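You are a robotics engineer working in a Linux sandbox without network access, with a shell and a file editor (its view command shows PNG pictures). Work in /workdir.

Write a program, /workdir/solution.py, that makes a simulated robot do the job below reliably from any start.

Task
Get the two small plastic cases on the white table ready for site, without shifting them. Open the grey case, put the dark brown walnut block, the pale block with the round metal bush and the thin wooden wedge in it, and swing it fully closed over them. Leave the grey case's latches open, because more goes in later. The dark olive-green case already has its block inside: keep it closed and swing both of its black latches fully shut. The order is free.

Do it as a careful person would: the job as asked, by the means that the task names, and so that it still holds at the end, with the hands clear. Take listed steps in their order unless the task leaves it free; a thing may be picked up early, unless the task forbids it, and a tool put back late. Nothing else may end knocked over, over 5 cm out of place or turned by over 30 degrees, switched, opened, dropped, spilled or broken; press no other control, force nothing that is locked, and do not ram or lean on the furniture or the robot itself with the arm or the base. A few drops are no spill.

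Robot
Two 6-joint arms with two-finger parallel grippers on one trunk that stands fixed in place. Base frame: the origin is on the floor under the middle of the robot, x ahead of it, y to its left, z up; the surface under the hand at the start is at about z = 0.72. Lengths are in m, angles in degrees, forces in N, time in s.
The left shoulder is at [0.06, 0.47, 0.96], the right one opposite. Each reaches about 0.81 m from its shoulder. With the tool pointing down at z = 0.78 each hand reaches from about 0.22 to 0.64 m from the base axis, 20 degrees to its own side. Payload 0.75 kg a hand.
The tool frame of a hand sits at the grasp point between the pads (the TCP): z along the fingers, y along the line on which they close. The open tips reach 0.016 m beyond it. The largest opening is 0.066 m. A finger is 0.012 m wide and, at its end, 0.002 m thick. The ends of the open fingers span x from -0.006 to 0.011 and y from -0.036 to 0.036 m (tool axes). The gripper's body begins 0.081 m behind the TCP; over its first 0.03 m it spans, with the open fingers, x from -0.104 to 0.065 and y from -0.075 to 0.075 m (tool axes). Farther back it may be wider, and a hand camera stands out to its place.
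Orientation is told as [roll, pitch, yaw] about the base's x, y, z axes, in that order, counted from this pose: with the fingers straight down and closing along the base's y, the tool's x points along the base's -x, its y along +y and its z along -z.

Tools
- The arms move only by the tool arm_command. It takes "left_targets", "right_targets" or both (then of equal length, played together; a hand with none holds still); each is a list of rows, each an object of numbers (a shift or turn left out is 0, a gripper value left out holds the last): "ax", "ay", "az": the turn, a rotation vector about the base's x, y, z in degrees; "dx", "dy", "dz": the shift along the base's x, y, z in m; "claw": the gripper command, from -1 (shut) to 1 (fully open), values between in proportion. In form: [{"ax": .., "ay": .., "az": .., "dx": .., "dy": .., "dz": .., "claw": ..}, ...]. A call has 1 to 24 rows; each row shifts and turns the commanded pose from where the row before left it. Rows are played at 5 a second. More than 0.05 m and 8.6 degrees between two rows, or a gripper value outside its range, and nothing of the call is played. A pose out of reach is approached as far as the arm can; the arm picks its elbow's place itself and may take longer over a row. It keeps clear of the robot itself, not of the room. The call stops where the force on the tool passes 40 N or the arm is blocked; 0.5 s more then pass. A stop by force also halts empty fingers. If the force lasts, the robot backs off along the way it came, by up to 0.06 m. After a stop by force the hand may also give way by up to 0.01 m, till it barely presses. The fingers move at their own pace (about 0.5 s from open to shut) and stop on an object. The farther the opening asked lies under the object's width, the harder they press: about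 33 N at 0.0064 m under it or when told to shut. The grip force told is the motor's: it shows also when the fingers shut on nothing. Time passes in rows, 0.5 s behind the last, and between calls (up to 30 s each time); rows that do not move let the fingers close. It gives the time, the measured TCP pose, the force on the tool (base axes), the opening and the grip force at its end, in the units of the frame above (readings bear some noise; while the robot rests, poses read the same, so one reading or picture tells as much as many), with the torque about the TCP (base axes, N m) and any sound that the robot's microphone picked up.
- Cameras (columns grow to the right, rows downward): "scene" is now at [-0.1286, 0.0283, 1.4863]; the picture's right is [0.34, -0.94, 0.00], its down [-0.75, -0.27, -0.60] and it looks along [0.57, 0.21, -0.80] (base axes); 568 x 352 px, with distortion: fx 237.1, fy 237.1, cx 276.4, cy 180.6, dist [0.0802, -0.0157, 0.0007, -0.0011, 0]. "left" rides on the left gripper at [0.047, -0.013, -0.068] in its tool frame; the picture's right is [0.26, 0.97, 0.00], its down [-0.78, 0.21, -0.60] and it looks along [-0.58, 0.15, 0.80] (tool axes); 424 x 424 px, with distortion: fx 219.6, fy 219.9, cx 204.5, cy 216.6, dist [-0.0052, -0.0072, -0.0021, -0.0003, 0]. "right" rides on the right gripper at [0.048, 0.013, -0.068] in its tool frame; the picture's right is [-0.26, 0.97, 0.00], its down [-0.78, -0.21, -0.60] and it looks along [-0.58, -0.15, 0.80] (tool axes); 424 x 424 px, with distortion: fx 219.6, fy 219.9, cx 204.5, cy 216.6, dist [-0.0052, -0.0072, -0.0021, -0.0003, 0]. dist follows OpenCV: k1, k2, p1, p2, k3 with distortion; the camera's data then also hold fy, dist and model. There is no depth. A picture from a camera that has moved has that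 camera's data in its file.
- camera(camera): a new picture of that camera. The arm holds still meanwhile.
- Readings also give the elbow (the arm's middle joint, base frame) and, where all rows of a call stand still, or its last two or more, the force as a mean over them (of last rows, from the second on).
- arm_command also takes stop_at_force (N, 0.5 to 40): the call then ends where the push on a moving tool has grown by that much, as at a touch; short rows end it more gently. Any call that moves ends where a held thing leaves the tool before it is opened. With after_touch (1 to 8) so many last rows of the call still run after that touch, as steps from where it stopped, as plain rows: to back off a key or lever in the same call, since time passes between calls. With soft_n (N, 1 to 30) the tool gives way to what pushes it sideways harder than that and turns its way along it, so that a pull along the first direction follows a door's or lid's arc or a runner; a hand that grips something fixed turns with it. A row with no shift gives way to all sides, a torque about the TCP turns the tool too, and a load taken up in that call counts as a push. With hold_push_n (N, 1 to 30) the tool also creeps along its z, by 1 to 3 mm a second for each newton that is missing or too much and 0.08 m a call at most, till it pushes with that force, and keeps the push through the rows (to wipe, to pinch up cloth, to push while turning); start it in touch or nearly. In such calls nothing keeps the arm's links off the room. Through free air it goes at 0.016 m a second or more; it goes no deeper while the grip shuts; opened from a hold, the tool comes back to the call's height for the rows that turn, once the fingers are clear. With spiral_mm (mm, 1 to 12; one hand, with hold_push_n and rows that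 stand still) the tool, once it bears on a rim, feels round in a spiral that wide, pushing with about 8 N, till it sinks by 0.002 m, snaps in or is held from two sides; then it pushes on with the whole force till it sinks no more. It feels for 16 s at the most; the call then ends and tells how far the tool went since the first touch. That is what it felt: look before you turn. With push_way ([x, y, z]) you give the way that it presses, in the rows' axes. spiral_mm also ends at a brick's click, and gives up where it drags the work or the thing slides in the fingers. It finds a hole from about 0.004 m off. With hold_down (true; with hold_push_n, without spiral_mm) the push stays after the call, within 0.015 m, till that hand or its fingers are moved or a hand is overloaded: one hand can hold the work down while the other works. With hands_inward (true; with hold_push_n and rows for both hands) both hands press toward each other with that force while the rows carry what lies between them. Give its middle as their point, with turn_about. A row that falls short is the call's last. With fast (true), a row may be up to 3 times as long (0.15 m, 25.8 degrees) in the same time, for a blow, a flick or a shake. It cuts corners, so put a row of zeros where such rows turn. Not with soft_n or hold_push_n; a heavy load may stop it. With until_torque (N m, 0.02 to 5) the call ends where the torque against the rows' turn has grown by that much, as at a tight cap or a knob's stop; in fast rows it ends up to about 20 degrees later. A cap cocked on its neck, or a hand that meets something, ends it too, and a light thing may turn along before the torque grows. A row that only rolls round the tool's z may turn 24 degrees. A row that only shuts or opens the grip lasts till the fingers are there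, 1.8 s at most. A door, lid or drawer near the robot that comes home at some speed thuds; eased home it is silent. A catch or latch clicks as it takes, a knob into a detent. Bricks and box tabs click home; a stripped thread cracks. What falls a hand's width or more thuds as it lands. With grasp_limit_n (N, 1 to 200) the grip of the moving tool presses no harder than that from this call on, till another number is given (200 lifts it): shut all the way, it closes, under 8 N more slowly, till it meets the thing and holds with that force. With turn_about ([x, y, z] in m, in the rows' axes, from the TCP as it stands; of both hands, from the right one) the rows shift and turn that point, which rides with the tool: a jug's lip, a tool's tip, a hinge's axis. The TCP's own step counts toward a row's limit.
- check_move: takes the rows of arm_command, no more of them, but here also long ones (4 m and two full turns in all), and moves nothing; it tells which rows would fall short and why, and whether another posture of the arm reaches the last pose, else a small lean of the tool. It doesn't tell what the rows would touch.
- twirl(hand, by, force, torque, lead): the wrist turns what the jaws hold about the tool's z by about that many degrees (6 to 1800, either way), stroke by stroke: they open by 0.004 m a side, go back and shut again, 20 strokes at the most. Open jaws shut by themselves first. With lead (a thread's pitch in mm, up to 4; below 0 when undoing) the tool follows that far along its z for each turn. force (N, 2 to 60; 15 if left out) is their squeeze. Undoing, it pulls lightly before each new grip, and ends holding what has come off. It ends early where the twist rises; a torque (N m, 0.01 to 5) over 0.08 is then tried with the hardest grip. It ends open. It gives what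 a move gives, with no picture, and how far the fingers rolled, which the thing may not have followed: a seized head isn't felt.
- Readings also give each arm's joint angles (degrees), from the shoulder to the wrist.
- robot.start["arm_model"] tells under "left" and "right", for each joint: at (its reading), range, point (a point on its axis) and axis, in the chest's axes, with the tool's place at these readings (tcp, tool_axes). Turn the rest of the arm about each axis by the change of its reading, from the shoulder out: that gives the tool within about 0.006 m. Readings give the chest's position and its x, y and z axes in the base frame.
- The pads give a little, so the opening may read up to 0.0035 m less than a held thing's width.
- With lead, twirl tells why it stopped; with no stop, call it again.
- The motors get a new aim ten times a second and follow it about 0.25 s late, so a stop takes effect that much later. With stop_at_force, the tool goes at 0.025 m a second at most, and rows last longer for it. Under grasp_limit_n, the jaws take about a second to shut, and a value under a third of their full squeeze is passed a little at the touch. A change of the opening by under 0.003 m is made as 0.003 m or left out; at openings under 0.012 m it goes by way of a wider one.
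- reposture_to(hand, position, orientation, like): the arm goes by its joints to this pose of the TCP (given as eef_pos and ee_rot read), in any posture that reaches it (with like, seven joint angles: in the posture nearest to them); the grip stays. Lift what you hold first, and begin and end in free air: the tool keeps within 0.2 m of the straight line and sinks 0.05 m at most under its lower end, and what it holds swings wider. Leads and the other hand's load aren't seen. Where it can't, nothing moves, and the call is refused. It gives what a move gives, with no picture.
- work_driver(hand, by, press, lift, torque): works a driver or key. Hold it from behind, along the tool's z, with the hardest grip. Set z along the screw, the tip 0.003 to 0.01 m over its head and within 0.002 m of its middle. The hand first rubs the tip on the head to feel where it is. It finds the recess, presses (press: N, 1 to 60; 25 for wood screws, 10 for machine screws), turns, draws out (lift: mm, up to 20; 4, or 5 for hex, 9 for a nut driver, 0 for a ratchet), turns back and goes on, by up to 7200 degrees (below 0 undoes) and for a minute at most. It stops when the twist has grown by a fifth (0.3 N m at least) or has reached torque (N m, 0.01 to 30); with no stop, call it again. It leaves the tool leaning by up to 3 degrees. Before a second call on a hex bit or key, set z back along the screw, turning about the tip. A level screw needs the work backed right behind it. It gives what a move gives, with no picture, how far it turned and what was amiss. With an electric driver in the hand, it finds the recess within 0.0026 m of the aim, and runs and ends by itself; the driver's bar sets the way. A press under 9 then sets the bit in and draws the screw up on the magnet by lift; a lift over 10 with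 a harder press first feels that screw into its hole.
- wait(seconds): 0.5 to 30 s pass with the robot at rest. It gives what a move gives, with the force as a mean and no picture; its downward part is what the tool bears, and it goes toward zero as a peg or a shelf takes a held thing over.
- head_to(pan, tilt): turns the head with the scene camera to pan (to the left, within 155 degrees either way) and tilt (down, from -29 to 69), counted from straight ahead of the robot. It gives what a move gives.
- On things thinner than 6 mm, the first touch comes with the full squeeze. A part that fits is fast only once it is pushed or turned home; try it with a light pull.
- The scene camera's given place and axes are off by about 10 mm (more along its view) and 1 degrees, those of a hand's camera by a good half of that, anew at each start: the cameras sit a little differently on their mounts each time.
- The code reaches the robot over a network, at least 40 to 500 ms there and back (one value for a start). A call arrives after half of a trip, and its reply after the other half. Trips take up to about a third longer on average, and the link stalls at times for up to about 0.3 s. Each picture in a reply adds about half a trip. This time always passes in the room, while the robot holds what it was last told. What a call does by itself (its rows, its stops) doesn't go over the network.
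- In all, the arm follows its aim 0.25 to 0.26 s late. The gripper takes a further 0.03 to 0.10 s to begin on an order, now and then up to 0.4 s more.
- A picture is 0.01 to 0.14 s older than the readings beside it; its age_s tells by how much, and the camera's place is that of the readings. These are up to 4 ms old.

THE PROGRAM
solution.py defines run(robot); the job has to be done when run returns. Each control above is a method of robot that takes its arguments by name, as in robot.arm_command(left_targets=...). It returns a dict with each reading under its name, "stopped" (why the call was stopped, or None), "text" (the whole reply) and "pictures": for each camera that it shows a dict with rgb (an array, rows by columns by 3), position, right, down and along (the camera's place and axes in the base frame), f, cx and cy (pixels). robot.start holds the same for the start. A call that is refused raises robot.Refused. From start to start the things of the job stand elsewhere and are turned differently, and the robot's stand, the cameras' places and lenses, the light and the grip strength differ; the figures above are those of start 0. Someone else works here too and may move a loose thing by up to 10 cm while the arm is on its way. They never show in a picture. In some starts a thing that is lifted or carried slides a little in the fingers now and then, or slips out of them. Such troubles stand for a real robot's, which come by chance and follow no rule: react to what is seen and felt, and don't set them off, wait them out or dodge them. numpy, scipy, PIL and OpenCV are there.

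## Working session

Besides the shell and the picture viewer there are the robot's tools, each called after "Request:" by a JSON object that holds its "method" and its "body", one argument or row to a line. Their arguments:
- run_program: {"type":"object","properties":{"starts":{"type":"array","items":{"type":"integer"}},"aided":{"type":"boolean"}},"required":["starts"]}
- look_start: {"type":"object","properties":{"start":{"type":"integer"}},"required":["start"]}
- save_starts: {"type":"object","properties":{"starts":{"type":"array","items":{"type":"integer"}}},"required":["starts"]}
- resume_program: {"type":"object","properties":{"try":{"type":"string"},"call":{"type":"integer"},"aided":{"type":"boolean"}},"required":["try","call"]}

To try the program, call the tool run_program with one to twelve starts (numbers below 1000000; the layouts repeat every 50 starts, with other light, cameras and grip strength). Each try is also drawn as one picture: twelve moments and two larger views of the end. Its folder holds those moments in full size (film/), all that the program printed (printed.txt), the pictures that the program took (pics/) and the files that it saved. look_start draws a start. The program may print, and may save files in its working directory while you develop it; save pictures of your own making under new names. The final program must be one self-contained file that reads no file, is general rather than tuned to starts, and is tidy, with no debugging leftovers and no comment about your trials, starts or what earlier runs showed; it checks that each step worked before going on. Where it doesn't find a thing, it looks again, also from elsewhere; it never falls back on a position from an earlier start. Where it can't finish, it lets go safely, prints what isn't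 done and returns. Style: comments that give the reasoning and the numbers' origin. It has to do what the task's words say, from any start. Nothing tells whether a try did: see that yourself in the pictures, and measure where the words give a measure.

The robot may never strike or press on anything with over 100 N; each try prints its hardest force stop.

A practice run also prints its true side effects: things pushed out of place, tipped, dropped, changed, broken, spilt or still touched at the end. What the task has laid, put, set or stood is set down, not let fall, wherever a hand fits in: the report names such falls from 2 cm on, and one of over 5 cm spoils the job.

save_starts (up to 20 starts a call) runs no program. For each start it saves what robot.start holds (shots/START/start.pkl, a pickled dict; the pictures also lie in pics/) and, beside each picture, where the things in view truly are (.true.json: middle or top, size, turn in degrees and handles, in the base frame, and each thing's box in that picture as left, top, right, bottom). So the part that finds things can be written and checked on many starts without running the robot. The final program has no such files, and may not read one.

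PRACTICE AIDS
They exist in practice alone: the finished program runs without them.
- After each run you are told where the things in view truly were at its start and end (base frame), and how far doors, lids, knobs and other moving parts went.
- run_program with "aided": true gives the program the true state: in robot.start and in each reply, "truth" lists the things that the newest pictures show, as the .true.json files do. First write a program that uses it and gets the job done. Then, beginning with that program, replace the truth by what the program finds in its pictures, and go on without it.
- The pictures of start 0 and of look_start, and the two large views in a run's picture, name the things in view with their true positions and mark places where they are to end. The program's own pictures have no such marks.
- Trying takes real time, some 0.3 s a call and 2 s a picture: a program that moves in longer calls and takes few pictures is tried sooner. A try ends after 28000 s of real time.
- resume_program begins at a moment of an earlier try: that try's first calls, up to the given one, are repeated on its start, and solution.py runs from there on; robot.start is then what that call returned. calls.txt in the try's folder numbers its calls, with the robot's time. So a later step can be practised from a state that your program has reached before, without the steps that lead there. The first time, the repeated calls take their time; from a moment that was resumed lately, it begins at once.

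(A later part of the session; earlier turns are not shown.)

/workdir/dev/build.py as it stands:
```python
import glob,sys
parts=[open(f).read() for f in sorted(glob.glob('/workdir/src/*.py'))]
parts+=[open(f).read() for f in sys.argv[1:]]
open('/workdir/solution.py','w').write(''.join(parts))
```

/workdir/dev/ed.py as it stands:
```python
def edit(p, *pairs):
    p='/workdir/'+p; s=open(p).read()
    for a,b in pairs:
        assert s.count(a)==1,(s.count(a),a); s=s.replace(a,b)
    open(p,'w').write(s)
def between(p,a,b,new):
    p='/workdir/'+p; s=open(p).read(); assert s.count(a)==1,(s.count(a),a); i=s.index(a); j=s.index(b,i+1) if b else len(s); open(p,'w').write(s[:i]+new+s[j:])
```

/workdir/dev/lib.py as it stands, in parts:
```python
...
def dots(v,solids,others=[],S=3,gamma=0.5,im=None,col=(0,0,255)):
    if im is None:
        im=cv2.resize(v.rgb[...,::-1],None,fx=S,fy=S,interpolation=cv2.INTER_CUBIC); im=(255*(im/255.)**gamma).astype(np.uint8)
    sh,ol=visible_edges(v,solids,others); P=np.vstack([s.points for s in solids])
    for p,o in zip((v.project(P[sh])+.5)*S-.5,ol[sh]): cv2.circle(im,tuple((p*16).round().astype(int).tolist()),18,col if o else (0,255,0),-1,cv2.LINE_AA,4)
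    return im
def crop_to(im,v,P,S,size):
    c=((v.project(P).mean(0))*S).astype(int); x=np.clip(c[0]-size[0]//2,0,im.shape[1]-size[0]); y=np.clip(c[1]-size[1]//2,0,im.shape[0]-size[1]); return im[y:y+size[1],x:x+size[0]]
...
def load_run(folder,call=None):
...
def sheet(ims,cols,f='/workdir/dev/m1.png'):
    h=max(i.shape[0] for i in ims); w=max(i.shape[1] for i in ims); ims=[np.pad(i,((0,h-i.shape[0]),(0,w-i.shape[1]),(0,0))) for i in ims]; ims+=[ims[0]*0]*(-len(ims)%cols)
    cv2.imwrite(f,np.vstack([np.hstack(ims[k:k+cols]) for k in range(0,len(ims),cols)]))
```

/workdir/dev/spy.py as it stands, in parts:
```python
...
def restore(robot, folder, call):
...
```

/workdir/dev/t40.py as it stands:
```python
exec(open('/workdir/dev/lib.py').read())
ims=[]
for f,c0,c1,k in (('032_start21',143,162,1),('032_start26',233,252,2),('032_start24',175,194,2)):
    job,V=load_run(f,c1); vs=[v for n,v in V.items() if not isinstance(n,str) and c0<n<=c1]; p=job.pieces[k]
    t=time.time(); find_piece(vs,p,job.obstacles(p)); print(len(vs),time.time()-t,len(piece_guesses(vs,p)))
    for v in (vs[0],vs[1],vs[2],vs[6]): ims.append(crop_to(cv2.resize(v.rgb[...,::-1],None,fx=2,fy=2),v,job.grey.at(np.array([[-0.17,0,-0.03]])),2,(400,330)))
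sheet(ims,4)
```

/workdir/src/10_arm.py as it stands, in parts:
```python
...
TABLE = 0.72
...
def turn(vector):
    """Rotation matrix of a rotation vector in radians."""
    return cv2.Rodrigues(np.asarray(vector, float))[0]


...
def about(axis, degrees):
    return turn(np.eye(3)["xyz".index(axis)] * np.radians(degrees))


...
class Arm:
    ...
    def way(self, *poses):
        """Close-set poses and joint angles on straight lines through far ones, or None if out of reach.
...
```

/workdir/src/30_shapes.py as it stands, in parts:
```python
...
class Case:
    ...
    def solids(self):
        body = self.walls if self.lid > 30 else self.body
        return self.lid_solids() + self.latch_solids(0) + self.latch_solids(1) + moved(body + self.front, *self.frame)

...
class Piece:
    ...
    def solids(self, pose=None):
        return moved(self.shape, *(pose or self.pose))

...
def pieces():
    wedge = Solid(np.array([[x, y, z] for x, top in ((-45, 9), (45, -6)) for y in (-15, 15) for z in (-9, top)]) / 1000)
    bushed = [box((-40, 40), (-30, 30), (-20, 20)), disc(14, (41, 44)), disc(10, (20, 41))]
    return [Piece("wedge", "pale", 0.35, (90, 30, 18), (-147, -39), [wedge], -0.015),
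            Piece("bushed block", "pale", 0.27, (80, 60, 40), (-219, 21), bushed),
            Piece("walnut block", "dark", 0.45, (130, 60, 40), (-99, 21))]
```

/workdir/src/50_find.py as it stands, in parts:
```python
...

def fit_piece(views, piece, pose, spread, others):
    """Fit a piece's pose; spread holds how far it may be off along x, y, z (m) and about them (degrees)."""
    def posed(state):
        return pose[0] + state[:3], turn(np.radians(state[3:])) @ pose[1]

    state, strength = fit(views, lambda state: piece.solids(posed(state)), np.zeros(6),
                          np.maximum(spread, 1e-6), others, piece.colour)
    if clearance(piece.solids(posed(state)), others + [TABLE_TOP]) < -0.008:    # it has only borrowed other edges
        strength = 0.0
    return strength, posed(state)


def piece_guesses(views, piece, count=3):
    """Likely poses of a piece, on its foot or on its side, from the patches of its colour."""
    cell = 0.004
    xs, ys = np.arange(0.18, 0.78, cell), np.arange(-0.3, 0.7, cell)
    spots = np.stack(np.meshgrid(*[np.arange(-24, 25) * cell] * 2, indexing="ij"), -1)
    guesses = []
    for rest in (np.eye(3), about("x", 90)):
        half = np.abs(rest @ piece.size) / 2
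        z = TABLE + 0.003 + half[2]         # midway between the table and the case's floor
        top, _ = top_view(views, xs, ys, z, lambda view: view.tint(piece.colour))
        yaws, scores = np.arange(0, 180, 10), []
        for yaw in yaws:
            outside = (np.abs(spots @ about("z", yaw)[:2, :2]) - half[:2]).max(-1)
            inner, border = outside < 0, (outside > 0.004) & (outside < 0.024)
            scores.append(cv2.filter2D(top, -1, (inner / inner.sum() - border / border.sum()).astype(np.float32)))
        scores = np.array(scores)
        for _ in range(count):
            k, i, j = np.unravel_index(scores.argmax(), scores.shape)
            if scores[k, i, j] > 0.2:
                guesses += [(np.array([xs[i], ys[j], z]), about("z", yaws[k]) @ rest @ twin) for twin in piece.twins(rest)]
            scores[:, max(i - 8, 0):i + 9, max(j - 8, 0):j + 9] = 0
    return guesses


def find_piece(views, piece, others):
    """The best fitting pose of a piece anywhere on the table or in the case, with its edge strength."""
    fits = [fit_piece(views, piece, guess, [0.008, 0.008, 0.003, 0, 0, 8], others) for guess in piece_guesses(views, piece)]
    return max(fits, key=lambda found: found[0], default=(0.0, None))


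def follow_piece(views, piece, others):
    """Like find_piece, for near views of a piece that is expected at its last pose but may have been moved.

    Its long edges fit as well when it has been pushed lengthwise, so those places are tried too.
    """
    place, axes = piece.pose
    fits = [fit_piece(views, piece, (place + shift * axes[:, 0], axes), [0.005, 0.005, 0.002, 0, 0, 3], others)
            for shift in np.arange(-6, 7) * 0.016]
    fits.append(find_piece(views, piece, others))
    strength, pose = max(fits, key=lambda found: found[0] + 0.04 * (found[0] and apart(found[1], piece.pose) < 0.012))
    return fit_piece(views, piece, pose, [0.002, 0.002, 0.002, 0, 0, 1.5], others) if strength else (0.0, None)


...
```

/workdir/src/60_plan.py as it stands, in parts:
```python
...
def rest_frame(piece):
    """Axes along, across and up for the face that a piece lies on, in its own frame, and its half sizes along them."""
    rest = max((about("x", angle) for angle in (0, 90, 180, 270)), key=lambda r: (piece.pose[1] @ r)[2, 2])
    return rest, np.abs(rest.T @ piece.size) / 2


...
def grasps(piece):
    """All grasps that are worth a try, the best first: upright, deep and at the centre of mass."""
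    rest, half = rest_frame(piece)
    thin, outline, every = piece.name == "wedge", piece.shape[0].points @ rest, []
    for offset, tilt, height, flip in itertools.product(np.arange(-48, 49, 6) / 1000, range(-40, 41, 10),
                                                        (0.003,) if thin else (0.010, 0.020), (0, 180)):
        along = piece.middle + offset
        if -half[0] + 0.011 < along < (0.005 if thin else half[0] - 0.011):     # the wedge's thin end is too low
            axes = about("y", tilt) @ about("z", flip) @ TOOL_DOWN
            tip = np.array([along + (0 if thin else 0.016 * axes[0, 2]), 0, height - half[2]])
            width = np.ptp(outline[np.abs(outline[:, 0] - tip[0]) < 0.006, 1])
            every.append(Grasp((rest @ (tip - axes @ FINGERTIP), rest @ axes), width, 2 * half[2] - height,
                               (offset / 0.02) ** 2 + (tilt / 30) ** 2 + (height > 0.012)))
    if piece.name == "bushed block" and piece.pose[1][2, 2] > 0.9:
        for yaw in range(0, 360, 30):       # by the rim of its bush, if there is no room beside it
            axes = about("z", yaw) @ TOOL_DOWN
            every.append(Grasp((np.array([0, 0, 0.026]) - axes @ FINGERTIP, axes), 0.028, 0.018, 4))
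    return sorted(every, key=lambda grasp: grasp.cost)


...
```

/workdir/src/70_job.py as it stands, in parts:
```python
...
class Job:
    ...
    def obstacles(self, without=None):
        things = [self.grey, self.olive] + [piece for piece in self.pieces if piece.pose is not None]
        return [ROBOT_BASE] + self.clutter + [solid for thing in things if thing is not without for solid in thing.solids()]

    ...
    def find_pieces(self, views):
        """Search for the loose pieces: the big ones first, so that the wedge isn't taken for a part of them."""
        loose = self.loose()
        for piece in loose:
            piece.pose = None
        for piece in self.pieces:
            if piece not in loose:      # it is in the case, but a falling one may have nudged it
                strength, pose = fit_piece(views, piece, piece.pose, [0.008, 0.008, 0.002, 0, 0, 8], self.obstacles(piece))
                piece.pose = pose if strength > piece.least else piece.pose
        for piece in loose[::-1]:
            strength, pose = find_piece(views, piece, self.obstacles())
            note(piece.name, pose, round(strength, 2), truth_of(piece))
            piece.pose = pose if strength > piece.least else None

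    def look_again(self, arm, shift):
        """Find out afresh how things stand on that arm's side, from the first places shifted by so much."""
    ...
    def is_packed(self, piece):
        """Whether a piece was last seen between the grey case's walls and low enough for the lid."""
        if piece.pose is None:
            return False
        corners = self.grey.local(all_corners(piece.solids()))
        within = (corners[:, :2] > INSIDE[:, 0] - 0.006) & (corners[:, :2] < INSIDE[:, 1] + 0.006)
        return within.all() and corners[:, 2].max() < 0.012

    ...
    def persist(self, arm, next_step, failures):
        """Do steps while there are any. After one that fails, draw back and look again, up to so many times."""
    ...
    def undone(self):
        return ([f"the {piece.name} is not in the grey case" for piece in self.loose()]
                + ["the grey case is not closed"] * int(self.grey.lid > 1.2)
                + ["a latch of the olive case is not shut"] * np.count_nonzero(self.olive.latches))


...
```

```bash
cd /workdir && python3 dev/t40.py 2>&1 | tail; python3 dev/digest.py 032 | cut -c1-260 | head -90
```

```text
9 1.2579748630523682 9
Traceback (most recent call last):
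  File "/workdir/dev/t40.py", line 6, in <module>
    for v in (vs[0],vs[1],vs[2],vs[6]): ims.append(crop_to(cv2.resize(v.rgb[...,::-1],None,fx=2,fy=2),v,job.grey.at(np.array([[-0.17,0,-0.03]])),2,(400,330)))
                                                                                                        ~~~~~~~~~~~^^^^^^^^^^^^^^^^^^^^^^^^^^^^^
  File "/workdir/src/30_shapes.py", line 128, in at
    return place + axes @ point
                   ~~~~~^~~~~~~
ValueError: matmul: Input operand 1 has a mismatch in its core dimension 0, with gufunc signature (n?,k),(k,m?)->(n?,m?) (size 1 is different from 3)
== 032_start21
   cal 0.94 0.64 0.62 w0.70 e2 b0.47 e4 w0.56 e4 rf 3/0.57 lid 82.1/0.54 
   c58 wedge c0 r18 s0 n0.50 e5 n0.48 e4 
   DROP wedge 0.01 [0.35 0.067 0.788] TRUE oak wedge [353 87 729] 90.0 0 
   !! c76 TROUBLE the left arm was stopped: the held thing left the tool lid 83.5/0.68 0.49 w0.68 e2 b0.47 e4 w0.55 e4 
   c96 wedge c0 r15 s0 n0.51 e4 n0.50 e5 h0.40 e4 h0.60 e4 s0.62 e5 
   c126 bushed c0 r11 s8 n0.39 e4 n0.34 e3 h0.29 e6 SLID[4.8, 0.2, -4.0, -5.6] 
   DROP bushed block 1.75 [0.46 0.224 0.832] TRUE bushelock [497 228 767] -170.0 90 | brassbush 0.0 
   !! c142 TROUBLE the left arm was stopped: the held thing left the tool lid 82.3/0.74 0.51 w0.71 e2 b0.16 e403 
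   c162 walnut c2 r5 s0 n0.67 e3 n0.64 e3 h0.63 e2 
   !! c178 HEARD thud 
   DROP walnut block 1.07 [0.485 0.375 0.859] TRUE roughlock [486 377 740] -15.0 0 
   !! c180 TROUBLE the left arm was stopped: the held thing left the tool lid 83.2/0.72 0.47 w0.70 e3 b0.20 e389 
   c199 walnut c1 r11 s0 
   !! c199 TROUBLE the left hand finds no clear way to [0.46  0.384 0.817] lid 84.4/0.71 0.50 w0.69 e3 b0.23 e373 
   c218 walnut c0 r9 s0 
   !! c218 TROUBLE the left hand finds no clear way to [0.46  0.384 0.807] lid 85.5/0.73 0.50 w0.71 e3 b0.21 e385 
   c237 walnut c1 r11 s0 
   !! c237 TROUBLE the left hand finds no clear way to [0.46  0.384 0.817] lid 85.1/0.71 0.47 w0.69 e3 b0.20 e390 
   c256 walnut c1 r11 s0 
   !! c256 TROUBLE the left hand finds no clear way to [0.46  0.384 0.817]
== 032_start24
   cal 0.95 0.67 0.64 w0.74 e5 b0.42 e5 w0.54 e5 rf 4/0.57 lid 81.8/0.54 
   c56 wedge c0 r17 s0 n0.49 e6 n0.46 e6 
   DROP wedge 0.6 [0.298 0.077 0.812] TRUE oak wedge [302 93 729] 91.0 0 
   !! c70 TROUBLE the left arm was stopped: the held thing left the tool lid 84.2/0.68 0.50 w0.74 e4 b0.42 e5 w0.54 e4 
   c90 wedge c0 r14 s0 n0.48 e6 n0.47 e5 h0.45 e3 h0.48 e5 s0.62 e6 
   c118 bushed c4 r10 s8 n0.38 e6 n0.39 e6 h0.42 e5 
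   !! c134 HEARD thud 
   DROP bushed block 1.18 [0.323 0.254 0.874] TRUE bushelock [217 288 40] 156.0 144 
   !! c136 TROUBLE the left arm was stopped: the held thing left the tool lid 82.5/0.71 0.52 w0.74 e5 b0.19 e885 
   c156 walnut c1 r30 s0 n0.69 e5 n0.67 e5 h0.60 e5 
   DROP walnut block 1.63 [0.492 0.286 0.853] TRUE roughlock [528 221 756] 6.0 90 
   !! c174 TROUBLE the left arm was stopped: the held thing left the tool lid 85.5/0.69 0.51 w0.58 e4 b0.20 e891 
   c194 walnut c2 r8 s0 n0.52 e5 n0.56 e5 h0.44 e6 h0.44 e6 s0.54 e5 
   !! c221 TROUBLE the bushed block is nowhere to be seen lid 85.8/0.69 0.52 b0.22 e889 
   !! c241 TROUBLE the bushed block is nowhere to be seen lid 85.8/0.70 0.52 b0.19 e880 
   !! c260 TROUBLE the bushed block is nowhere to be seen lid 86.0/0.68 0.52 b0.20 e895 
   !! c279 TROUBLE the bushed block is nowhere to be seen
== 032_start25
   cal 0.91 0.66 0.64 w0.71 e5 b0.45 e3 w0.53 e3 rf 2/0.55 lid 82.5/0.50 
   c59 wedge c0 r16 s0 n0.48 e3 n0.45 e3 
   DROP wedge 0.5 [0.3 0.07 0.811] TRUE oak wedge [297 89 729] 86.0 0 
   !! c79 TROUBLE the left arm was stopped: the held thing left the tool lid 83.3/0.68 0.48 w0.70 e5 b0.44 e3 w0.52 e3 
   c99 wedge c0 r11 s0 n0.45 e2 n0.51 e2 h0.55 e2 h0.59 e5 s0.59 e4 
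   c125 bushed c0 r10 s0 n0.38 e3 n0.36 e2 h0.36 e2 
   DROP bushed block 1.35 [0.354 0.218 0.841] TRUE bushelock [284 103 740] -91.0 0 | brassbush 0.0 
   !! c145 TROUBLE the left arm was stopped: the held thing left the tool lid 83.1/0.70 0.50 w0.71 e5 b0.46 e3 
   c165 bushed c0 r9 s0 n0.41 e2 n0.41 e2 h0.34 e2 h0.37 e4 s0.56 e4 
   c192 walnut c0 r10 s0 n0.70 e4 n0.71 e4 
   DROP walnut block 0.31 [0.41 0.402 0.805] TRUE roughlock [400 410 740] -133.0 0 
   !! c205 TROUBLE the left arm was stopped: the held thing left the tool lid 83.0/0.69 0.49 w0.69 e5 
   c225 walnut c1 r18 s0 n0.68 e4 n0.71 e4 h0.57 e4 h0.58 e5 s0.53 e5
== 032_start26
   cal 0.93 0.66 0.63 w0.70 e14 b0.42 e12 w0.54 e10 rf 6/0.55 lid 81.8/0.54 
   c55 wedge c0 r11 s0 n0.46 e9 n0.50 e9 h0.51 e9 
   !! c68 HEARD thud 
   DROP wedge 1.08 [0.321 0.124 0.836] TRUE oak wedge [314 145 729] 87.0 0 
   !! c70 TROUBLE the left arm was stopped: the held thing left the tool lid 83.7/0.70 0.51 w0.71 e14 b0.45 e13 w0.56 e11 
   c89 wedge c0 r10 s0 n0.46 e9 n0.51 e10 h0.55 e9 h0.59 e11 s0.63 e11 
   c118 bushed c0 r12 s0 n0.40 e12 n0.41 e11 
   DROP bushed block 0.96 [0.308 0.373 0.84 ] TRUE bushelock [305 375 740] -171.0 0 | brassbush 0.0 
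   !! c134 TROUBLE the left arm was stopped: the held thing left the tool lid 81.2/0.73 0.50 w0.69 e14 b0.44 e12 
   c153 bushed c0 r11 s0 n0.41 e11 n0.42 e11 
   DROP bushed block 0.68 [0.309 0.374 0.827] TRUE bushelock [307 376 740] -171.0 0 | brassbush 0.0 
   !! c169 TROUBLE the left arm was stopped: the held thing left the tool lid 80.6/0.73 0.49 w0.69 e14 b0.44 e13 
   c188 bushed c0 r9 s0 n0.40 e12 n0.41 e11 h0.35 e11 h0.33 e10 s0.40 e11 
   c214 walnut c1 r29 s0 n0.69 e13 n0.70 e12 h0.60 e12 
   DROP walnut block 1.68 [0.543 0.324 0.853] TRUE roughlock [563 302 767] 172.0 20 
   !! c232 TROUBLE the left arm was stopped: the held thing left the tool lid 80.2/0.74 0.51 w0.21 e26 
   !! c252 TROUBLE the walnut block is nowhere to be seen lid 79.7/0.75 0.51 w0.20 e24 
   !! c271 TROUBLE the walnut block is nowhere to be seen lid 81.0/0.72 0.51 w0.20 e27 
   !! c290 TROUBLE the walnut block is nowhere to be seen
```

```bash
cd /workdir && sed -i 's/job.grey.at(np.array(\[\[-0.17,0,-0.03\]\]))/job.grey.at(np.array([-0.17,0,-0.03]))[None]/' dev/t40.py && python3 dev/t40.py 2>&1 | tail
```

```text
9 1.2340173721313477 9
9 0.8079841136932373 6
9 0.8913412094116211 6
```

View /workdir/dev/m1.png

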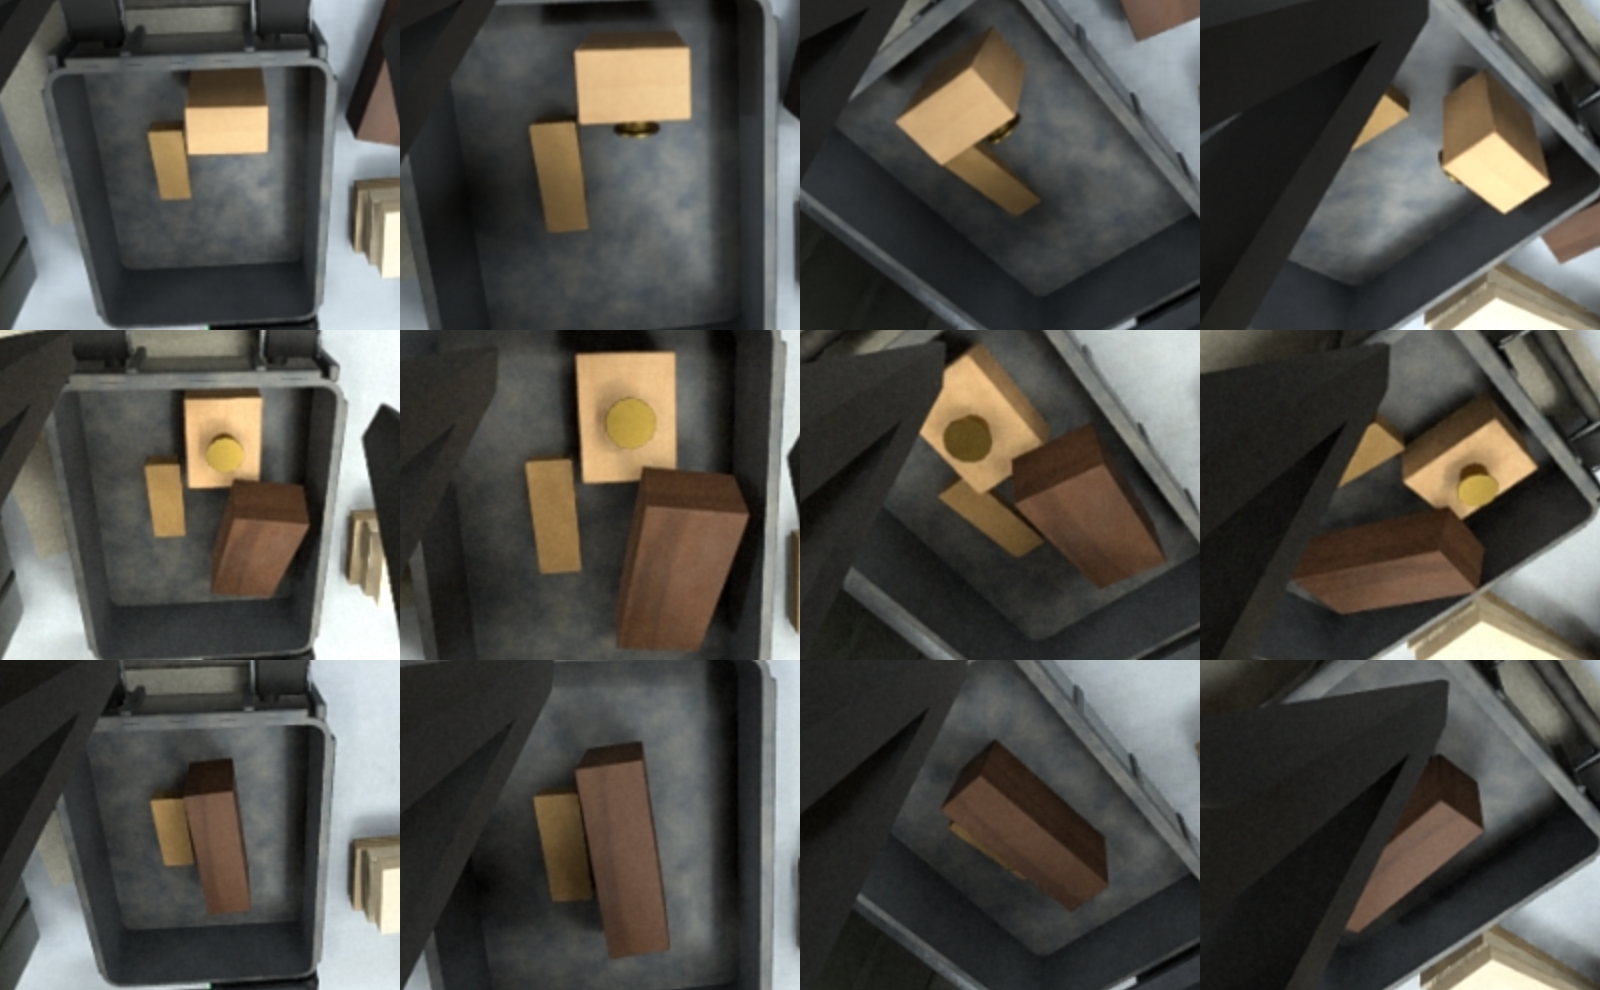

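```bash
cd /workdir && cat > dev/e50.py <<'EOF'
exec(open('/workdir/dev/ed.py').read())
edit('src/50_find.py',
('''def piece_guesses(views, piece, count=3):
    """Likely poses of a piece, on its foot or on its side, from the patches of its colour."""''',
'''def piece_guesses(views, piece, rests, rise=0.003, count=3):
    """Likely poses of a piece that rests in one of these ways, so high over the table, from the patches of its colour."""'''),
('''    for rest in (np.eye(3), about("x", 90)):
        half = np.abs(rest @ piece.size) / 2
        z = TABLE + 0.003 + half[2]         # midway between the table and the case's floor
''','''    for rest in rests:
        half = np.abs(rest @ piece.size) / 2
        z = TABLE + rise + half[2]
'''),
('''    """The best fitting pose of a piece anywhere on the table or in the case, with its edge strength."""
    fits = [fit_piece(views, piece, guess, [0.008, 0.008, 0.003, 0, 0, 8], others) for guess in piece_guesses(views, piece)]
    return max(fits, key=lambda found: found[0], default=(0.0, None))
''','''    """The edge strength and the pose of a piece that lies level, on the table or the case's floor (7 mm higher)."""
    fits = [fit_piece(views, piece, guess, [0.008, 0.008, 0.003, 0, 0, 8], others)
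            for guess in piece_guesses(views, piece, [np.eye(3), about("x", 90)])]
    return max(fits, key=lambda found: found[0], default=(0.0, None))


def find_tumbled(views, piece, others):
    """Like find_piece, for one that may stand on end, lean on something or lie on top of it."""
    rests = [np.eye(3), about("x", 90)] + [about("y", 90)] * (piece.name == "bushed block")
    leans = [np.zeros(3), *np.eye(3)[:2] * 0.45, *np.eye(3)[:2] * -0.45]
    fits = []
    for place, axes in [guess for rise in (0.01, 0.04) for guess in piece_guesses(views, piece, rests, rise, 2)]:
        heading = about("z", np.degrees(np.arctan2(*axes[1::-1, np.argmin(np.abs(axes[2]))])))
        fits += [fit_piece(views[::2], piece, (place, turn(heading @ lean) @ axes), [0.01] * 3 + [10] * 3, others)
                 for lean in leans]
    fits = [fit_piece(views, piece, pose, [0.004] * 3 + [4] * 3, others)
            for _, pose in sorted(fits, key=lambda found: -found[0])[:6]]
    return max(fits, key=lambda found: found[0], default=(0.0, None))
'''))
EOF
python3 dev/e50.py; cat > dev/t41.py <<'EOF'
exec(open('/workdir/dev/lib.py').read())
ims=[]
def fmt(x): return None if x is None else f"{(x[0]*1000).round(1)} yaw {np.degrees(np.arctan2(x[1][1,0],x[1][0,0])):.1f} tilt {np.degrees(np.arccos(np.clip(x[1][2,2],-1,1))):.1f}"
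for f,c0,c1,k in (('032_start21',143,162,1),('032_start26',233,252,2),('032_start24',175,194,2),('032_start24',137,156,1),('032_start24',222,241,1),('032_start25',146,165,1),('032_start25',80,99,0),('032_start25',206,225,2)):
    job,V=load_run(f,c1); vs=[v for n,v in V.items() if not isinstance(n,str) and c0<n<=c1]; p=job.pieces[k]
    s0,p0=find_piece(vs,p,job.obstacles(p)); t=time.time(); s,po=find_tumbled(vs,p,job.obstacles(p)); print(f,p.name,'level %.2f'%s0,fmt(p0),'| tumbled %.2f'%s,fmt(po),'%.0f s'%(time.time()-t))
    for v in (vs[0],vs[6]): ims.append(crop_to(dots(v,p.solids(po),job.obstacles(p),S=2,gamma=0.8),v,po[0][None],2,(360,300)))
sheet(ims,4)
EOF
python3 dev/t41.py
```

```text
032_start21 bushed block level 0.16 [776.1 517.1 736.8] yaw 3.7 tilt 0.0 | tumbled 0.56 [493.8 226.7 763. ] yaw -172.5 tilt 93.4 8 s
032_start26 walnut block level 0.21 [572.6 315.3 747.2] yaw 161.9 tilt 90.0 | tumbled 0.48 [574.5 297.2 769.5] yaw 170.6 tilt 19.6 4 s
032_start24 walnut block level 0.58 [526.  222.9 753.2] yaw 5.7 tilt 90.0 | tumbled 0.58 [526.1 222.7 753.1] yaw 5.8 tilt 89.6 3 s
032_start24 bushed block level 0.19 [708.4 494.5 746.4] yaw 95.8 tilt 0.0 | tumbled 0.21 [667.4 483.  787.8] yaw 94.6 tilt 107.0 7 s
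032_start24 bushed block level 0.22 [728.3 487.9 739.8] yaw 11.8 tilt 0.0 | tumbled 0.23 [693.1 484.  764.2] yaw 109.9 tilt 88.6 7 s
032_start25 bushed block level 0.46 [283.8 100.8 738.8] yaw 88.6 tilt 0.0 | tumbled 0.47 [283.4 100.5 737.4] yaw 88.5 tilt 1.7 8 s
032_start25 wedge level 0.52 [297.4  86.7 727.1] yaw 86.1 tilt 0.0 | tumbled 0.52 [297.4  86.7 727.3] yaw 86.3 tilt 3.1 3 s
032_start25 walnut block level 0.69 [403.2 406.6 739.9] yaw 46.8 tilt 0.0 | tumbled 0.70 [403.1 406.8 738.8] yaw 46.9 tilt 0.8 4 s
```

View /workdir/dev/m1.png

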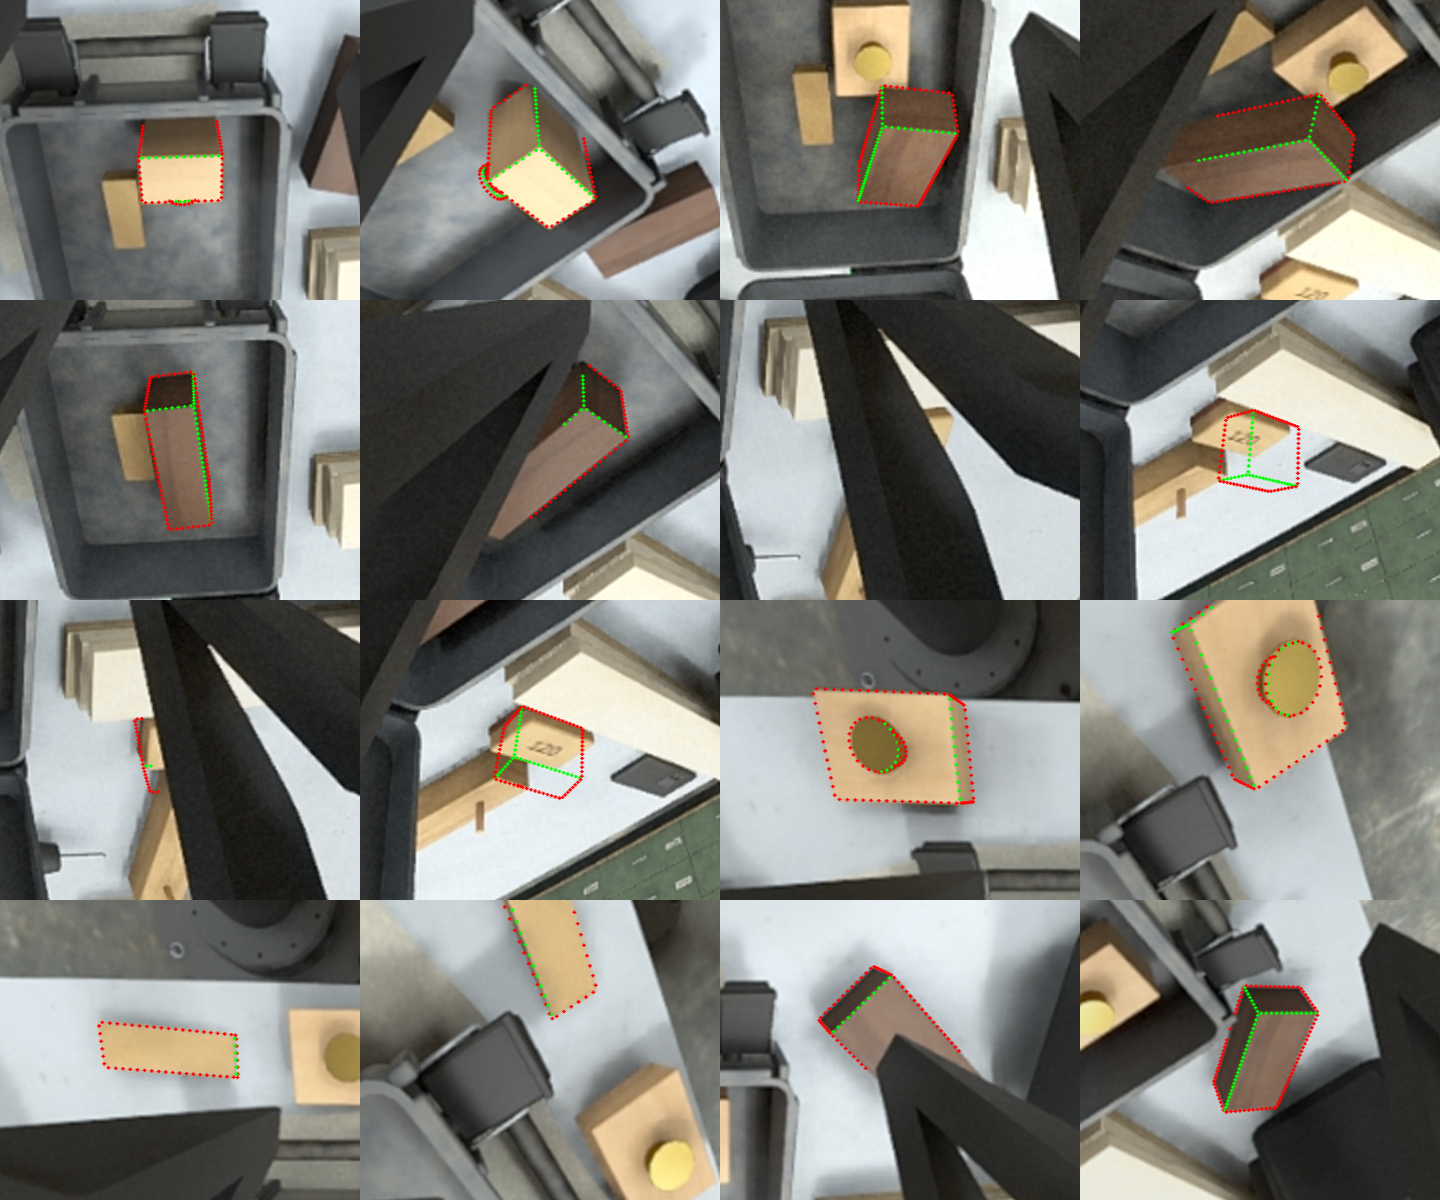

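```bash
cd /workdir && cat > dev/e51.py <<'EOF'
exec(open('/workdir/dev/ed.py').read())
between('src/50_find.py','def find_tumbled','def follow_piece','''def find_tumbled(views, piece, others):
    """Like find_piece, for one that may also stand on end, lean on something or lie on top of it."""
    rests, fits = [np.eye(3), about("x", 90)] + [about("y", 90)] * (piece.name == "bushed block"), []
    for place, axes in piece_guesses(views, piece, rests, 0.01, 2) + piece_guesses(views, piece, rests, 0.04, 2):
        leans = [np.zeros(3)] + [angle * way for way in axes.T if abs(way[2]) < 0.5 for angle in np.radians([-25, 25])]
        fits += [fit_piece(views[::2], piece, (place, turn(lean) @ axes), [0.01] * 3 + [10] * 3, others) for lean in leans]
    fits = [fit_piece(views, piece, pose, [0.004] * 3 + [4] * 3, others)
            for _, pose in sorted(fits, key=lambda found: -found[0])[:6]]
    # The freedom to lean makes any fit a little stronger, so a level one wins a near tie.
    return strongest([find_piece(views, piece, others)] + [(strength - 0.03, pose) for strength, pose in fits])


''')
edit('src/50_find.py',
('''    fits = [fit_piece(views, piece, guess, [0.008, 0.008, 0.003, 0, 0, 8], others)
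            for guess in piece_guesses(views, piece, [np.eye(3), about("x", 90)])]
    return max(fits, key=lambda found: found[0], default=(0.0, None))
''','''    return strongest(fit_piece(views, piece, guess, [0.008, 0.008, 0.003, 0, 0, 8], others)
                     for guess in piece_guesses(views, piece, [np.eye(3), about("x", 90)]))
'''),
('''def fit_piece(views, piece''','''def strongest(fits):
    return max(fits, key=lambda found: found[0], default=(0.0, None))


def fit_piece(views, piece'''))
edit('src/60_plan.py',
('''    rest = max((about("x", angle) for angle in (0, 90, 180, 270)), key=lambda r: (piece.pose[1] @ r)[2, 2])
''','''    rests = [about("x", angle) for angle in (0, 90, 180, 270)]
    if piece.name == "bushed block":        # the only one that fits under the lid on its end
        rests += [about("y", 90), about("y", 270)]
    rest = max(rests, key=lambda r: (piece.pose[1] @ r)[2, 2])
'''),
('''    for offset, tilt, height, flip in itertools.product(np.arange(-48, 49, 6) / 1000, range(-40, 41, 10),
                                                        (0.003,) if thin else (0.010, 0.020), (0, 180)):
''','''    depths = [2 * half[2] - 0.003] if thin else [0.03, 0.02]
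    for offset, tilt, depth, flip in itertools.product(np.arange(-48, 49, 6) / 1000, range(-40, 41, 10), depths, (0, 180)):
'''),
('0, height - half[2]])','0, half[2] - depth])'),
('''rest @ axes), width, 2 * half[2] - height,
                               (offset / 0.02) ** 2 + (tilt / 30) ** 2 + (height > 0.012)))''','''rest @ axes), width, depth,
                               (offset / 0.02) ** 2 + (tilt / 30) ** 2 + (depth < depths[0])))'''))
edit('src/70_job.py',
('strength, pose = find_piece(views, piece, self.obstacles())','strength, pose = (find_tumbled if piece.failed else find_piece)(views, piece, self.obstacles())'),
('corners[:, 2].max() < 0.012','corners[:, 2].max() < 0.016'))
EOF
python3 dev/e51.py; python3 dev/t41.py
cat > dev/x1.py <<'EOF'
def main(robot):
    folder, call, k = CFG
    job = restore(robot, folder, call)
    job.pieces[k].fallen = True; job.pieces[k].failed.append((np.zeros(3), np.eye(3)))
    job.look_again(job.left, np.zeros(3))
    job.persist(job.left, job.grey_step, 4); print(job.undone())
EOF
grep -n "mark" runs/032_start21/notes.txt | cut -c1-60; grep -n "mark" runs/032_start26/notes.txt | cut -c1-60
(cat dev/x1.py; echo "CFG = ('032_start21', 143, 1)") > dev/x1a.py; python3 dev/build.py dev/spy.py dev/x1a.py
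```

```text
032_start21 bushed block level 0.16 [776.1 517.1 736.8] yaw 3.7 tilt 0.0 | tumbled 0.53 [493.4 226.8 763.1] yaw -179.8 tilt 93.7 9 s
032_start26 walnut block level 0.21 [572.6 315.3 747.2] yaw 161.9 tilt 90.0 | tumbled 0.45 [574.8 297.1 769.3] yaw 170.8 tilt 19.5 5 s
032_start24 walnut block level 0.58 [526.  222.9 753.2] yaw 5.7 tilt 90.0 | tumbled 0.58 [526.  222.9 753.2] yaw 5.7 tilt 90.0 4 s
032_start24 bushed block level 0.19 [708.4 494.5 746.4] yaw 95.8 tilt 0.0 | tumbled 0.19 [708.4 494.5 746.4] yaw 95.8 tilt 0.0 8 s
032_start24 bushed block level 0.22 [728.3 487.9 739.8] yaw 11.8 tilt 0.0 | tumbled 0.22 [728.3 487.9 739.8] yaw 11.8 tilt 0.0 8 s
032_start25 bushed block level 0.46 [283.8 100.8 738.8] yaw 88.6 tilt 0.0 | tumbled 0.46 [283.8 100.8 738.8] yaw 88.6 tilt 0.0 8 s
032_start25 wedge level 0.52 [297.4  86.7 727.1] yaw 86.1 tilt 0.0 | tumbled 0.52 [297.4  86.7 727.1] yaw 86.1 tilt 0.0 4 s
032_start25 walnut block level 0.69 [403.2 406.6 739.9] yaw 46.8 tilt 0.0 | tumbled 0.69 [403.2 406.6 739.9] yaw 46.8 tilt 0.0 4 s
7:[41 c35] mark pull  l -0.0 | hinge l -0.0 | pull c [569 20
10:[100 c58] mark pull  l 80.9 | pull c [570 205 758] -89.0 
23:[132 c77] mark pull c [570 205 758] -89.0 1 | hingec [579
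29:[168 c96] mark hinge l -0.0 | pull c [570 205 758] -89.0 
47:[224 c126] mark pull c [569 205 758] -89.0 0 | pull  l 80
59:[255 c143] mark pull c [567 205 757] -89.0 0 | pull  l 83
64:[293 c162] mark pull c [567 205 757] -89.0 0 | hinge l -0
75:[328 c181] mark pull c [567 205 757] -89.0 0 | pull  l 83
80:[358 c199] mark hinge l -0.0 | pull c [567 205 757] -89.0
83:[367 c200] mark hinge l -0.0 | pull c [567 205 757] -89.0
88:[398 c218] mark hinge l -0.0 | pull c [567 205 757] -89.0
91:[407 c219] mark hinge l -0.0 | pull c [567 205 757] -89.0
96:[438 c237] mark pull c [567 205 757] -89.0 0 | hinge l -0
99:[446 c238] mark pull c [567 205 757] -89.0 0 | hinge l -0
104:[476 c256] mark hinge l -0.0 | pull c [567 205 757] -89.
7:[43 c35] mark pull  l -0.0 | pull c [519 255 757] -90.0 0 
10:[105 c55] mark pull  l 81.0 | pull c [519 255 758] -89.0 
25:[130 c71] mark pull c [519 255 758] -89.0 0 | hinge l -0.
31:[162 c89] mark pull c [519 255 758] -89.0 0 | pull  l 81.
49:[216 c118] mark pull c [519 255 758] -89.0 0 | pull  l 81
60:[248 c135] mark pull c [519 255 758] -89.0 0
65:[282 c153] mark pull c [519 255 758] -89.0 0 | pull  l 81
76:[313 c170] mark pull c [519 255 758] -89.0 0
81:[346 c188] mark pull c [519 255 758] -89.0 0 | hinge l -0
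97:[390 c214] mark pull c [519 255 757] -89.0 0 | pull  l 81
107:[422 c233] mark pull c [519 255 757] -89.0 0 | pull  l 8
111:[460 c252] mark pull c [519 255 757] -89.0 0 | pull  l 8
113:[466 c253] mark pull c [519 255 757] -89.0 0 | pull  l 8
117:[498 c271] mark pull c [519 255 757] -89.0 0 | pull  l 8
119:[504 c272] mark pull c [519 255 757] -89.0 0 | pull  l 8
123:[535 c290] mark pull c [519 255 757] -89.0 0 | hinge l -
```

Request:
{"method": "resume_program", "body": {
  "try": "032_start21",
  "call": 143,
  "aided": true
}}

```text
start 21: the program ran to its end; ended at 466 s after 107 calls; force stops 0; side effects: none; picture: runs/033_start21/film.png
truly, at the start (base frame, m): rough walnut block middle [0.481, 0.382, 0.74], turned -12.0 degrees; bushed block middle [0.351, 0.229, 0.741], turned 87.0 degrees; left latch middle [0.424, -0.02, 0.804], turned to 70.0 degrees (shut 0.0, open 70.0); right latch middle [0.424, -0.161, 0.804], turned to 70.0 degrees (shut 0.0, open 70.0); oak wedge middle [0.35, 0.09, 0.729], turned 90.0 degrees; hinge jig case lid middle [0.598, -0.09, 0.854], turned to -0.0 degrees (shut 0.0, open 105.0); brass bush middle [0.35, 0.229, 0.765], slid to 0.0 (shut 0.0, open 0.016); right latch middle [0.414, 0.133, 0.765], turned to 70.0 degrees (shut 0.0, open 70.0); left latch middle [0.414, 0.274, 0.765], turned to 70.0 degrees (shut 0.0, open 70.0); hinge jig case middle [0.579, -0.09, 0.776], turned -90.0 degrees; pull jig case lid middle [0.587, 0.205, 0.815], turned to -0.0 degrees (shut 0.0, open 105.0); shop rag middle [0.518, 0.151, 0.721], its own corners [[0.664, 0.04, 0.721], [0.622, 0.295, 0.721], [0.382, 0.26, 0.721], [0.423, 0.004, 0.721]], 100% lying open; pull jig case middle [0.569, 0.205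, 0.757], turned -90.0 degrees; nut driver middle [0.385, 0.579, 0.853], turned 90.0 degrees
truly, at the end (base frame, m): left latch middle [0.424, -0.02, 0.804], turned to 70.0 degrees (shut 0.0, open 70.0); right latch middle [0.424, -0.161, 0.804], turned to 70.0 degrees (shut 0.0, open 70.0); nut driver middle [0.385, 0.579, 0.853], turned 90.0 degrees; left latch middle [0.409, 0.27, 0.765], turned to 70.0 degrees (shut 0.0, open 70.0); right latch middle [0.413, 0.129, 0.765], turned to 70.0 degrees (shut 0.0, open 70.0); pull jig case lid middle [0.585, 0.204, 0.815], turned to -0.0 degrees (shut 0.0, open 105.0); pull jig case middle [0.566, 0.204, 0.757], turned -88.0 degrees; hinge jig case lid middle [0.598, -0.09, 0.854], turned to -0.0 degrees (shut 0.0, open 105.0); shop rag middle [0.518, 0.151, 0.721], its own corners [[0.664, 0.04, 0.721], [0.622, 0.295, 0.721], [0.383, 0.26, 0.721], [0.423, 0.004, 0.721]], 100% lying open; tool tote middle [0.449, 0.711, 0.888], turned 90.0 degrees
truly, parts that move: left latch turns from 0 (shut) to 70 (open) degrees: 70 at the start, 70 to 70 on the way, 70 at the end; right latch turns from 0 (shut) to 70 (open) degrees: 70 at the start, 70 to 70 on the way, 70 at the end; hinge jig case lid turns from 0 (shut) to 105 (open) degrees: -0 at the start, -0 to -0 on the way, -0 at the end; brass bush slides from 0 (shut) to 16 (open) mm: 0 at the start, 0 to 0 on the way, 0 at the end; right latch turns from 0 (shut) to 70 (open) degrees: 70 at the start, 70 to 70 on the way, 70 at the end; left latch turns from 0 (shut) to 70 (open) degrees: 70 at the start, 70 to 70 on the way, 70 at the end; pull jig case lid turns from 0 (shut) to 105 (open) degrees: -0 at the start, -0 to 83.6 on the way, -0 at the end; right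 latch turns from 0 (shut) to 70 (open) degrees: 70 at the start, 70 to 70 on the way, 70 at the end
['a latch of the olive case is not shut', 'a latch of the olive case is not shut']
cpu 21
```

```bash
cd /workdir && cut -c1-230 runs/033_start21/notes.txt | grep -v feel
```

```text
[292 c162] lid [82.5 -0.   1.9 -3.1] 0.73
[292 c162] grey case [0.7288 0.2057 0.7912 1.0595] 0.49
[292 c162] walnut block [480.5 381.2 737.8] yaw 167.2 tilt 0.0 0.69 TRUE roughlock [481 382 740] -12.0 0
[292 c162] bushed block [494.1 226.5 763.3] yaw -167.3 tilt 92.6 0.53 TRUE bushelock [497 228 767] -170.0 90 | brassbush 0.0
[292 c162] mark hinge l -0.0 | pull c [567 205 757] -89.0 0
[292 c162] pack bushed block cost 0.0 room 20 hold [-26.   0.   3.] shift [0. 0. 4.]
[310 c166] near bushed block [493.3 227.1 763.6] yaw -167.2 tilt 92.6 0.38 TRUE bushelock [497 228 767] -170.0 90 | brassbush 0.0
[310 c166] near walnut block [479.  382.8 736.4] yaw 166.8 tilt 0.0 0.62 TRUE roughlock [481 382 740] -12.0 0
[314 c169] near bushed block [493.4 227.3 763.8] yaw -167.6 tilt 92.6 0.35 TRUE bushelock [497 228 767] -170.0 90 | brassbush 0.0
[314 c169] near walnut block [480.9 382.  737.2] yaw 166.9 tilt 0.0 0.52 TRUE roughlock [481 382 740] -12.0 0
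[326 c177] gap 0.0595
[328 c179] in hand [-0.3 -0.   0.4 -2.5] 0.58 0.58 gap 0.0595 [497.4 226.5 858.1] yaw -110.3 tilt 90.2 TRUE bushelock [499 228 861] 106.0 90 | brassbush 0.0
[338 c182] in hand [ 0.  -0.  -0.1  0.1] 0.62 0.62 gap 0.0595 [514.3 219.8 866.3] yaw 97.7 tilt 89.9 TRUE bushelock [515 222 869] 91.0 90 | brassbush 0.0
[352 c191] set [516.3 221.1 762.7] yaw -149.9 tilt 90.0 [ 6.9 -1.5 -0.5] 0.43 TRUE bushelock [517 224 767] -160.0 90 | brassbush 0.0
[352 c191] mark pull c [568 204 757] -89.0 0 | pull  l 83.6 | hinge l -0.0 | hingec [579 -90 776] -90.0 0
[352 c191] pack walnut block cost 1.2 room 8 hold [ 3.  0. 15.] shift [0. 0. 4.]
[364 c195] near walnut block [479.8 381.3 737.5] yaw 167.3 tilt 0.0 0.65 TRUE roughlock [481 382 740] -12.0 0
[368 c198] near walnut block [479.8 380.9 737.8] yaw 167.4 tilt 0.0 0.67 TRUE roughlock [481 382 740] -12.0 0
[376 c204] gap 0.0595
[378 c206] in hand [0.1 0.6 0.4 0. ] 0.62 0.62 gap 0.0595 [482.8 382.3 831.8] yaw 167.5 tilt 0.2 TRUE roughlock [483 383 834] -12.0 0
[387 c209] in hand [ 0.3  0.  -0.3  0. ] 0.59 0.59 gap 0.0595 [611.  224.8 826.1] yaw 1.2 tilt 2.8 TRUE roughlock [611 228 829] -179.0 3
[400 c218] set [612.  225.7 743.6] yaw 0.7 tilt 0.0 [0.5 1.1 0.4] 0.62 TRUE roughlock [613 228 746] -179.0 0
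[400 c218] mark pull c [568 204 757] -89.0 0 | pull  l 83.6 | hinge l -0.0 | hingec [579 -90 776] -90.0 0
[414 c225] lid [84.7  0.  -1.4 -2.5] 0.5
[426 c230] pinch 0.0231
[428 c231]    pull 0.0171 [ 1.5 -0.4  3.4] [21.2 -9.7 -0.4]
[429 c232]    pull 0.0178 [ 1.6 -0.5  3.8] [ 19.2 -11.1  -0.2]
[431 c233]    pull 0.0178 [-0.5 -0.4  3.1] [ 17.4 -11.2  -0.6]
[434 c234]    pull 0.0185 [-1.1 -0.1  5.1] [13.8 -7.1 -0.6]
[460 c249] lid [-0.  -0.6 -0.9 -1.6] 0.54
```

View /workdir/runs/033_start21/film.png

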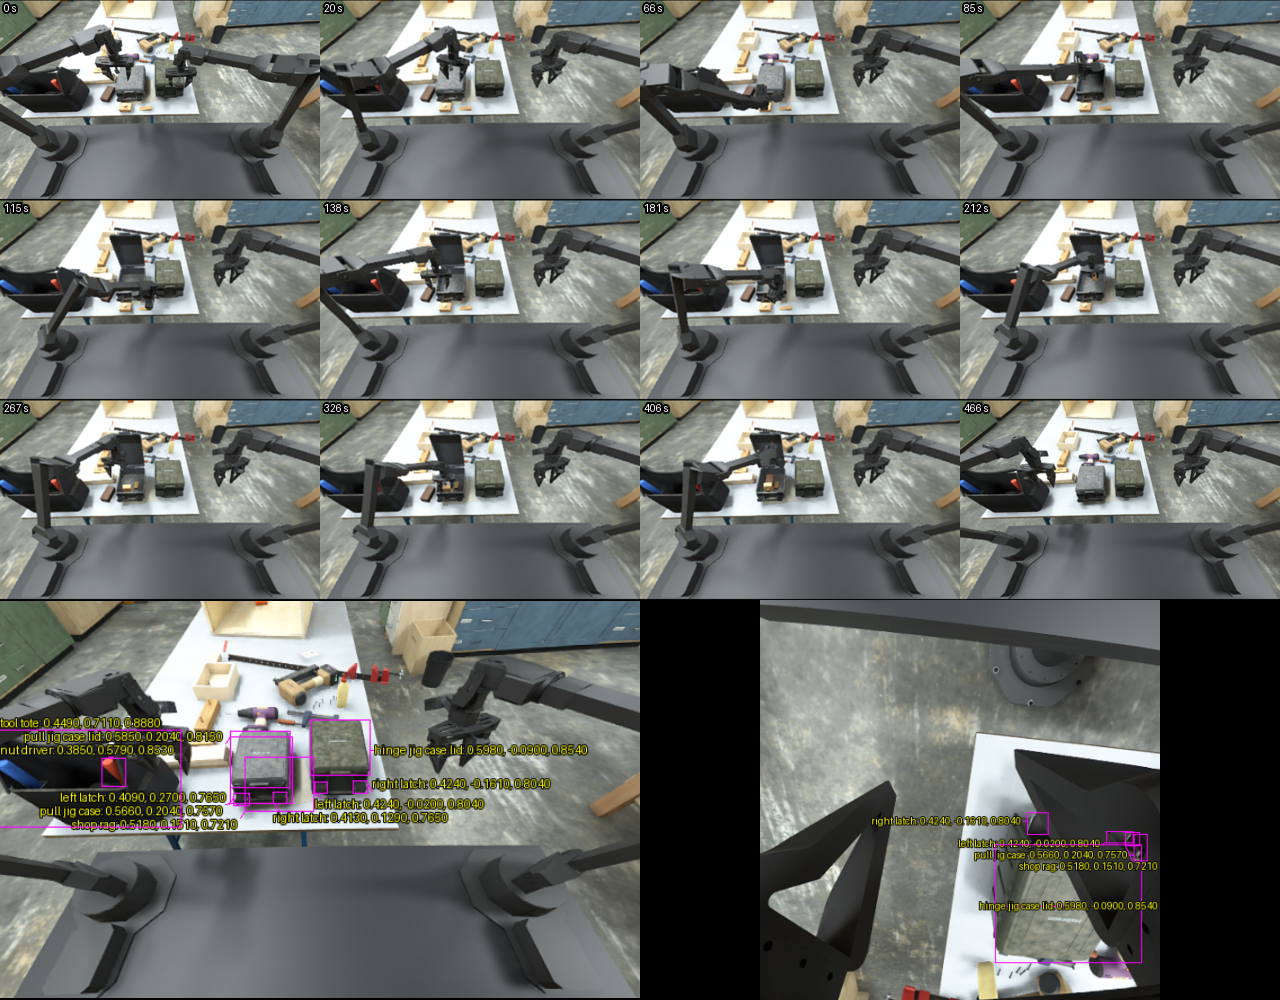

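```bash
cd /workdir && (cat dev/x1.py; echo "CFG = ('032_start26', 233, 2)") > dev/x1a.py; python3 dev/build.py dev/spy.py dev/x1a.py
```

```text
(no output)
```

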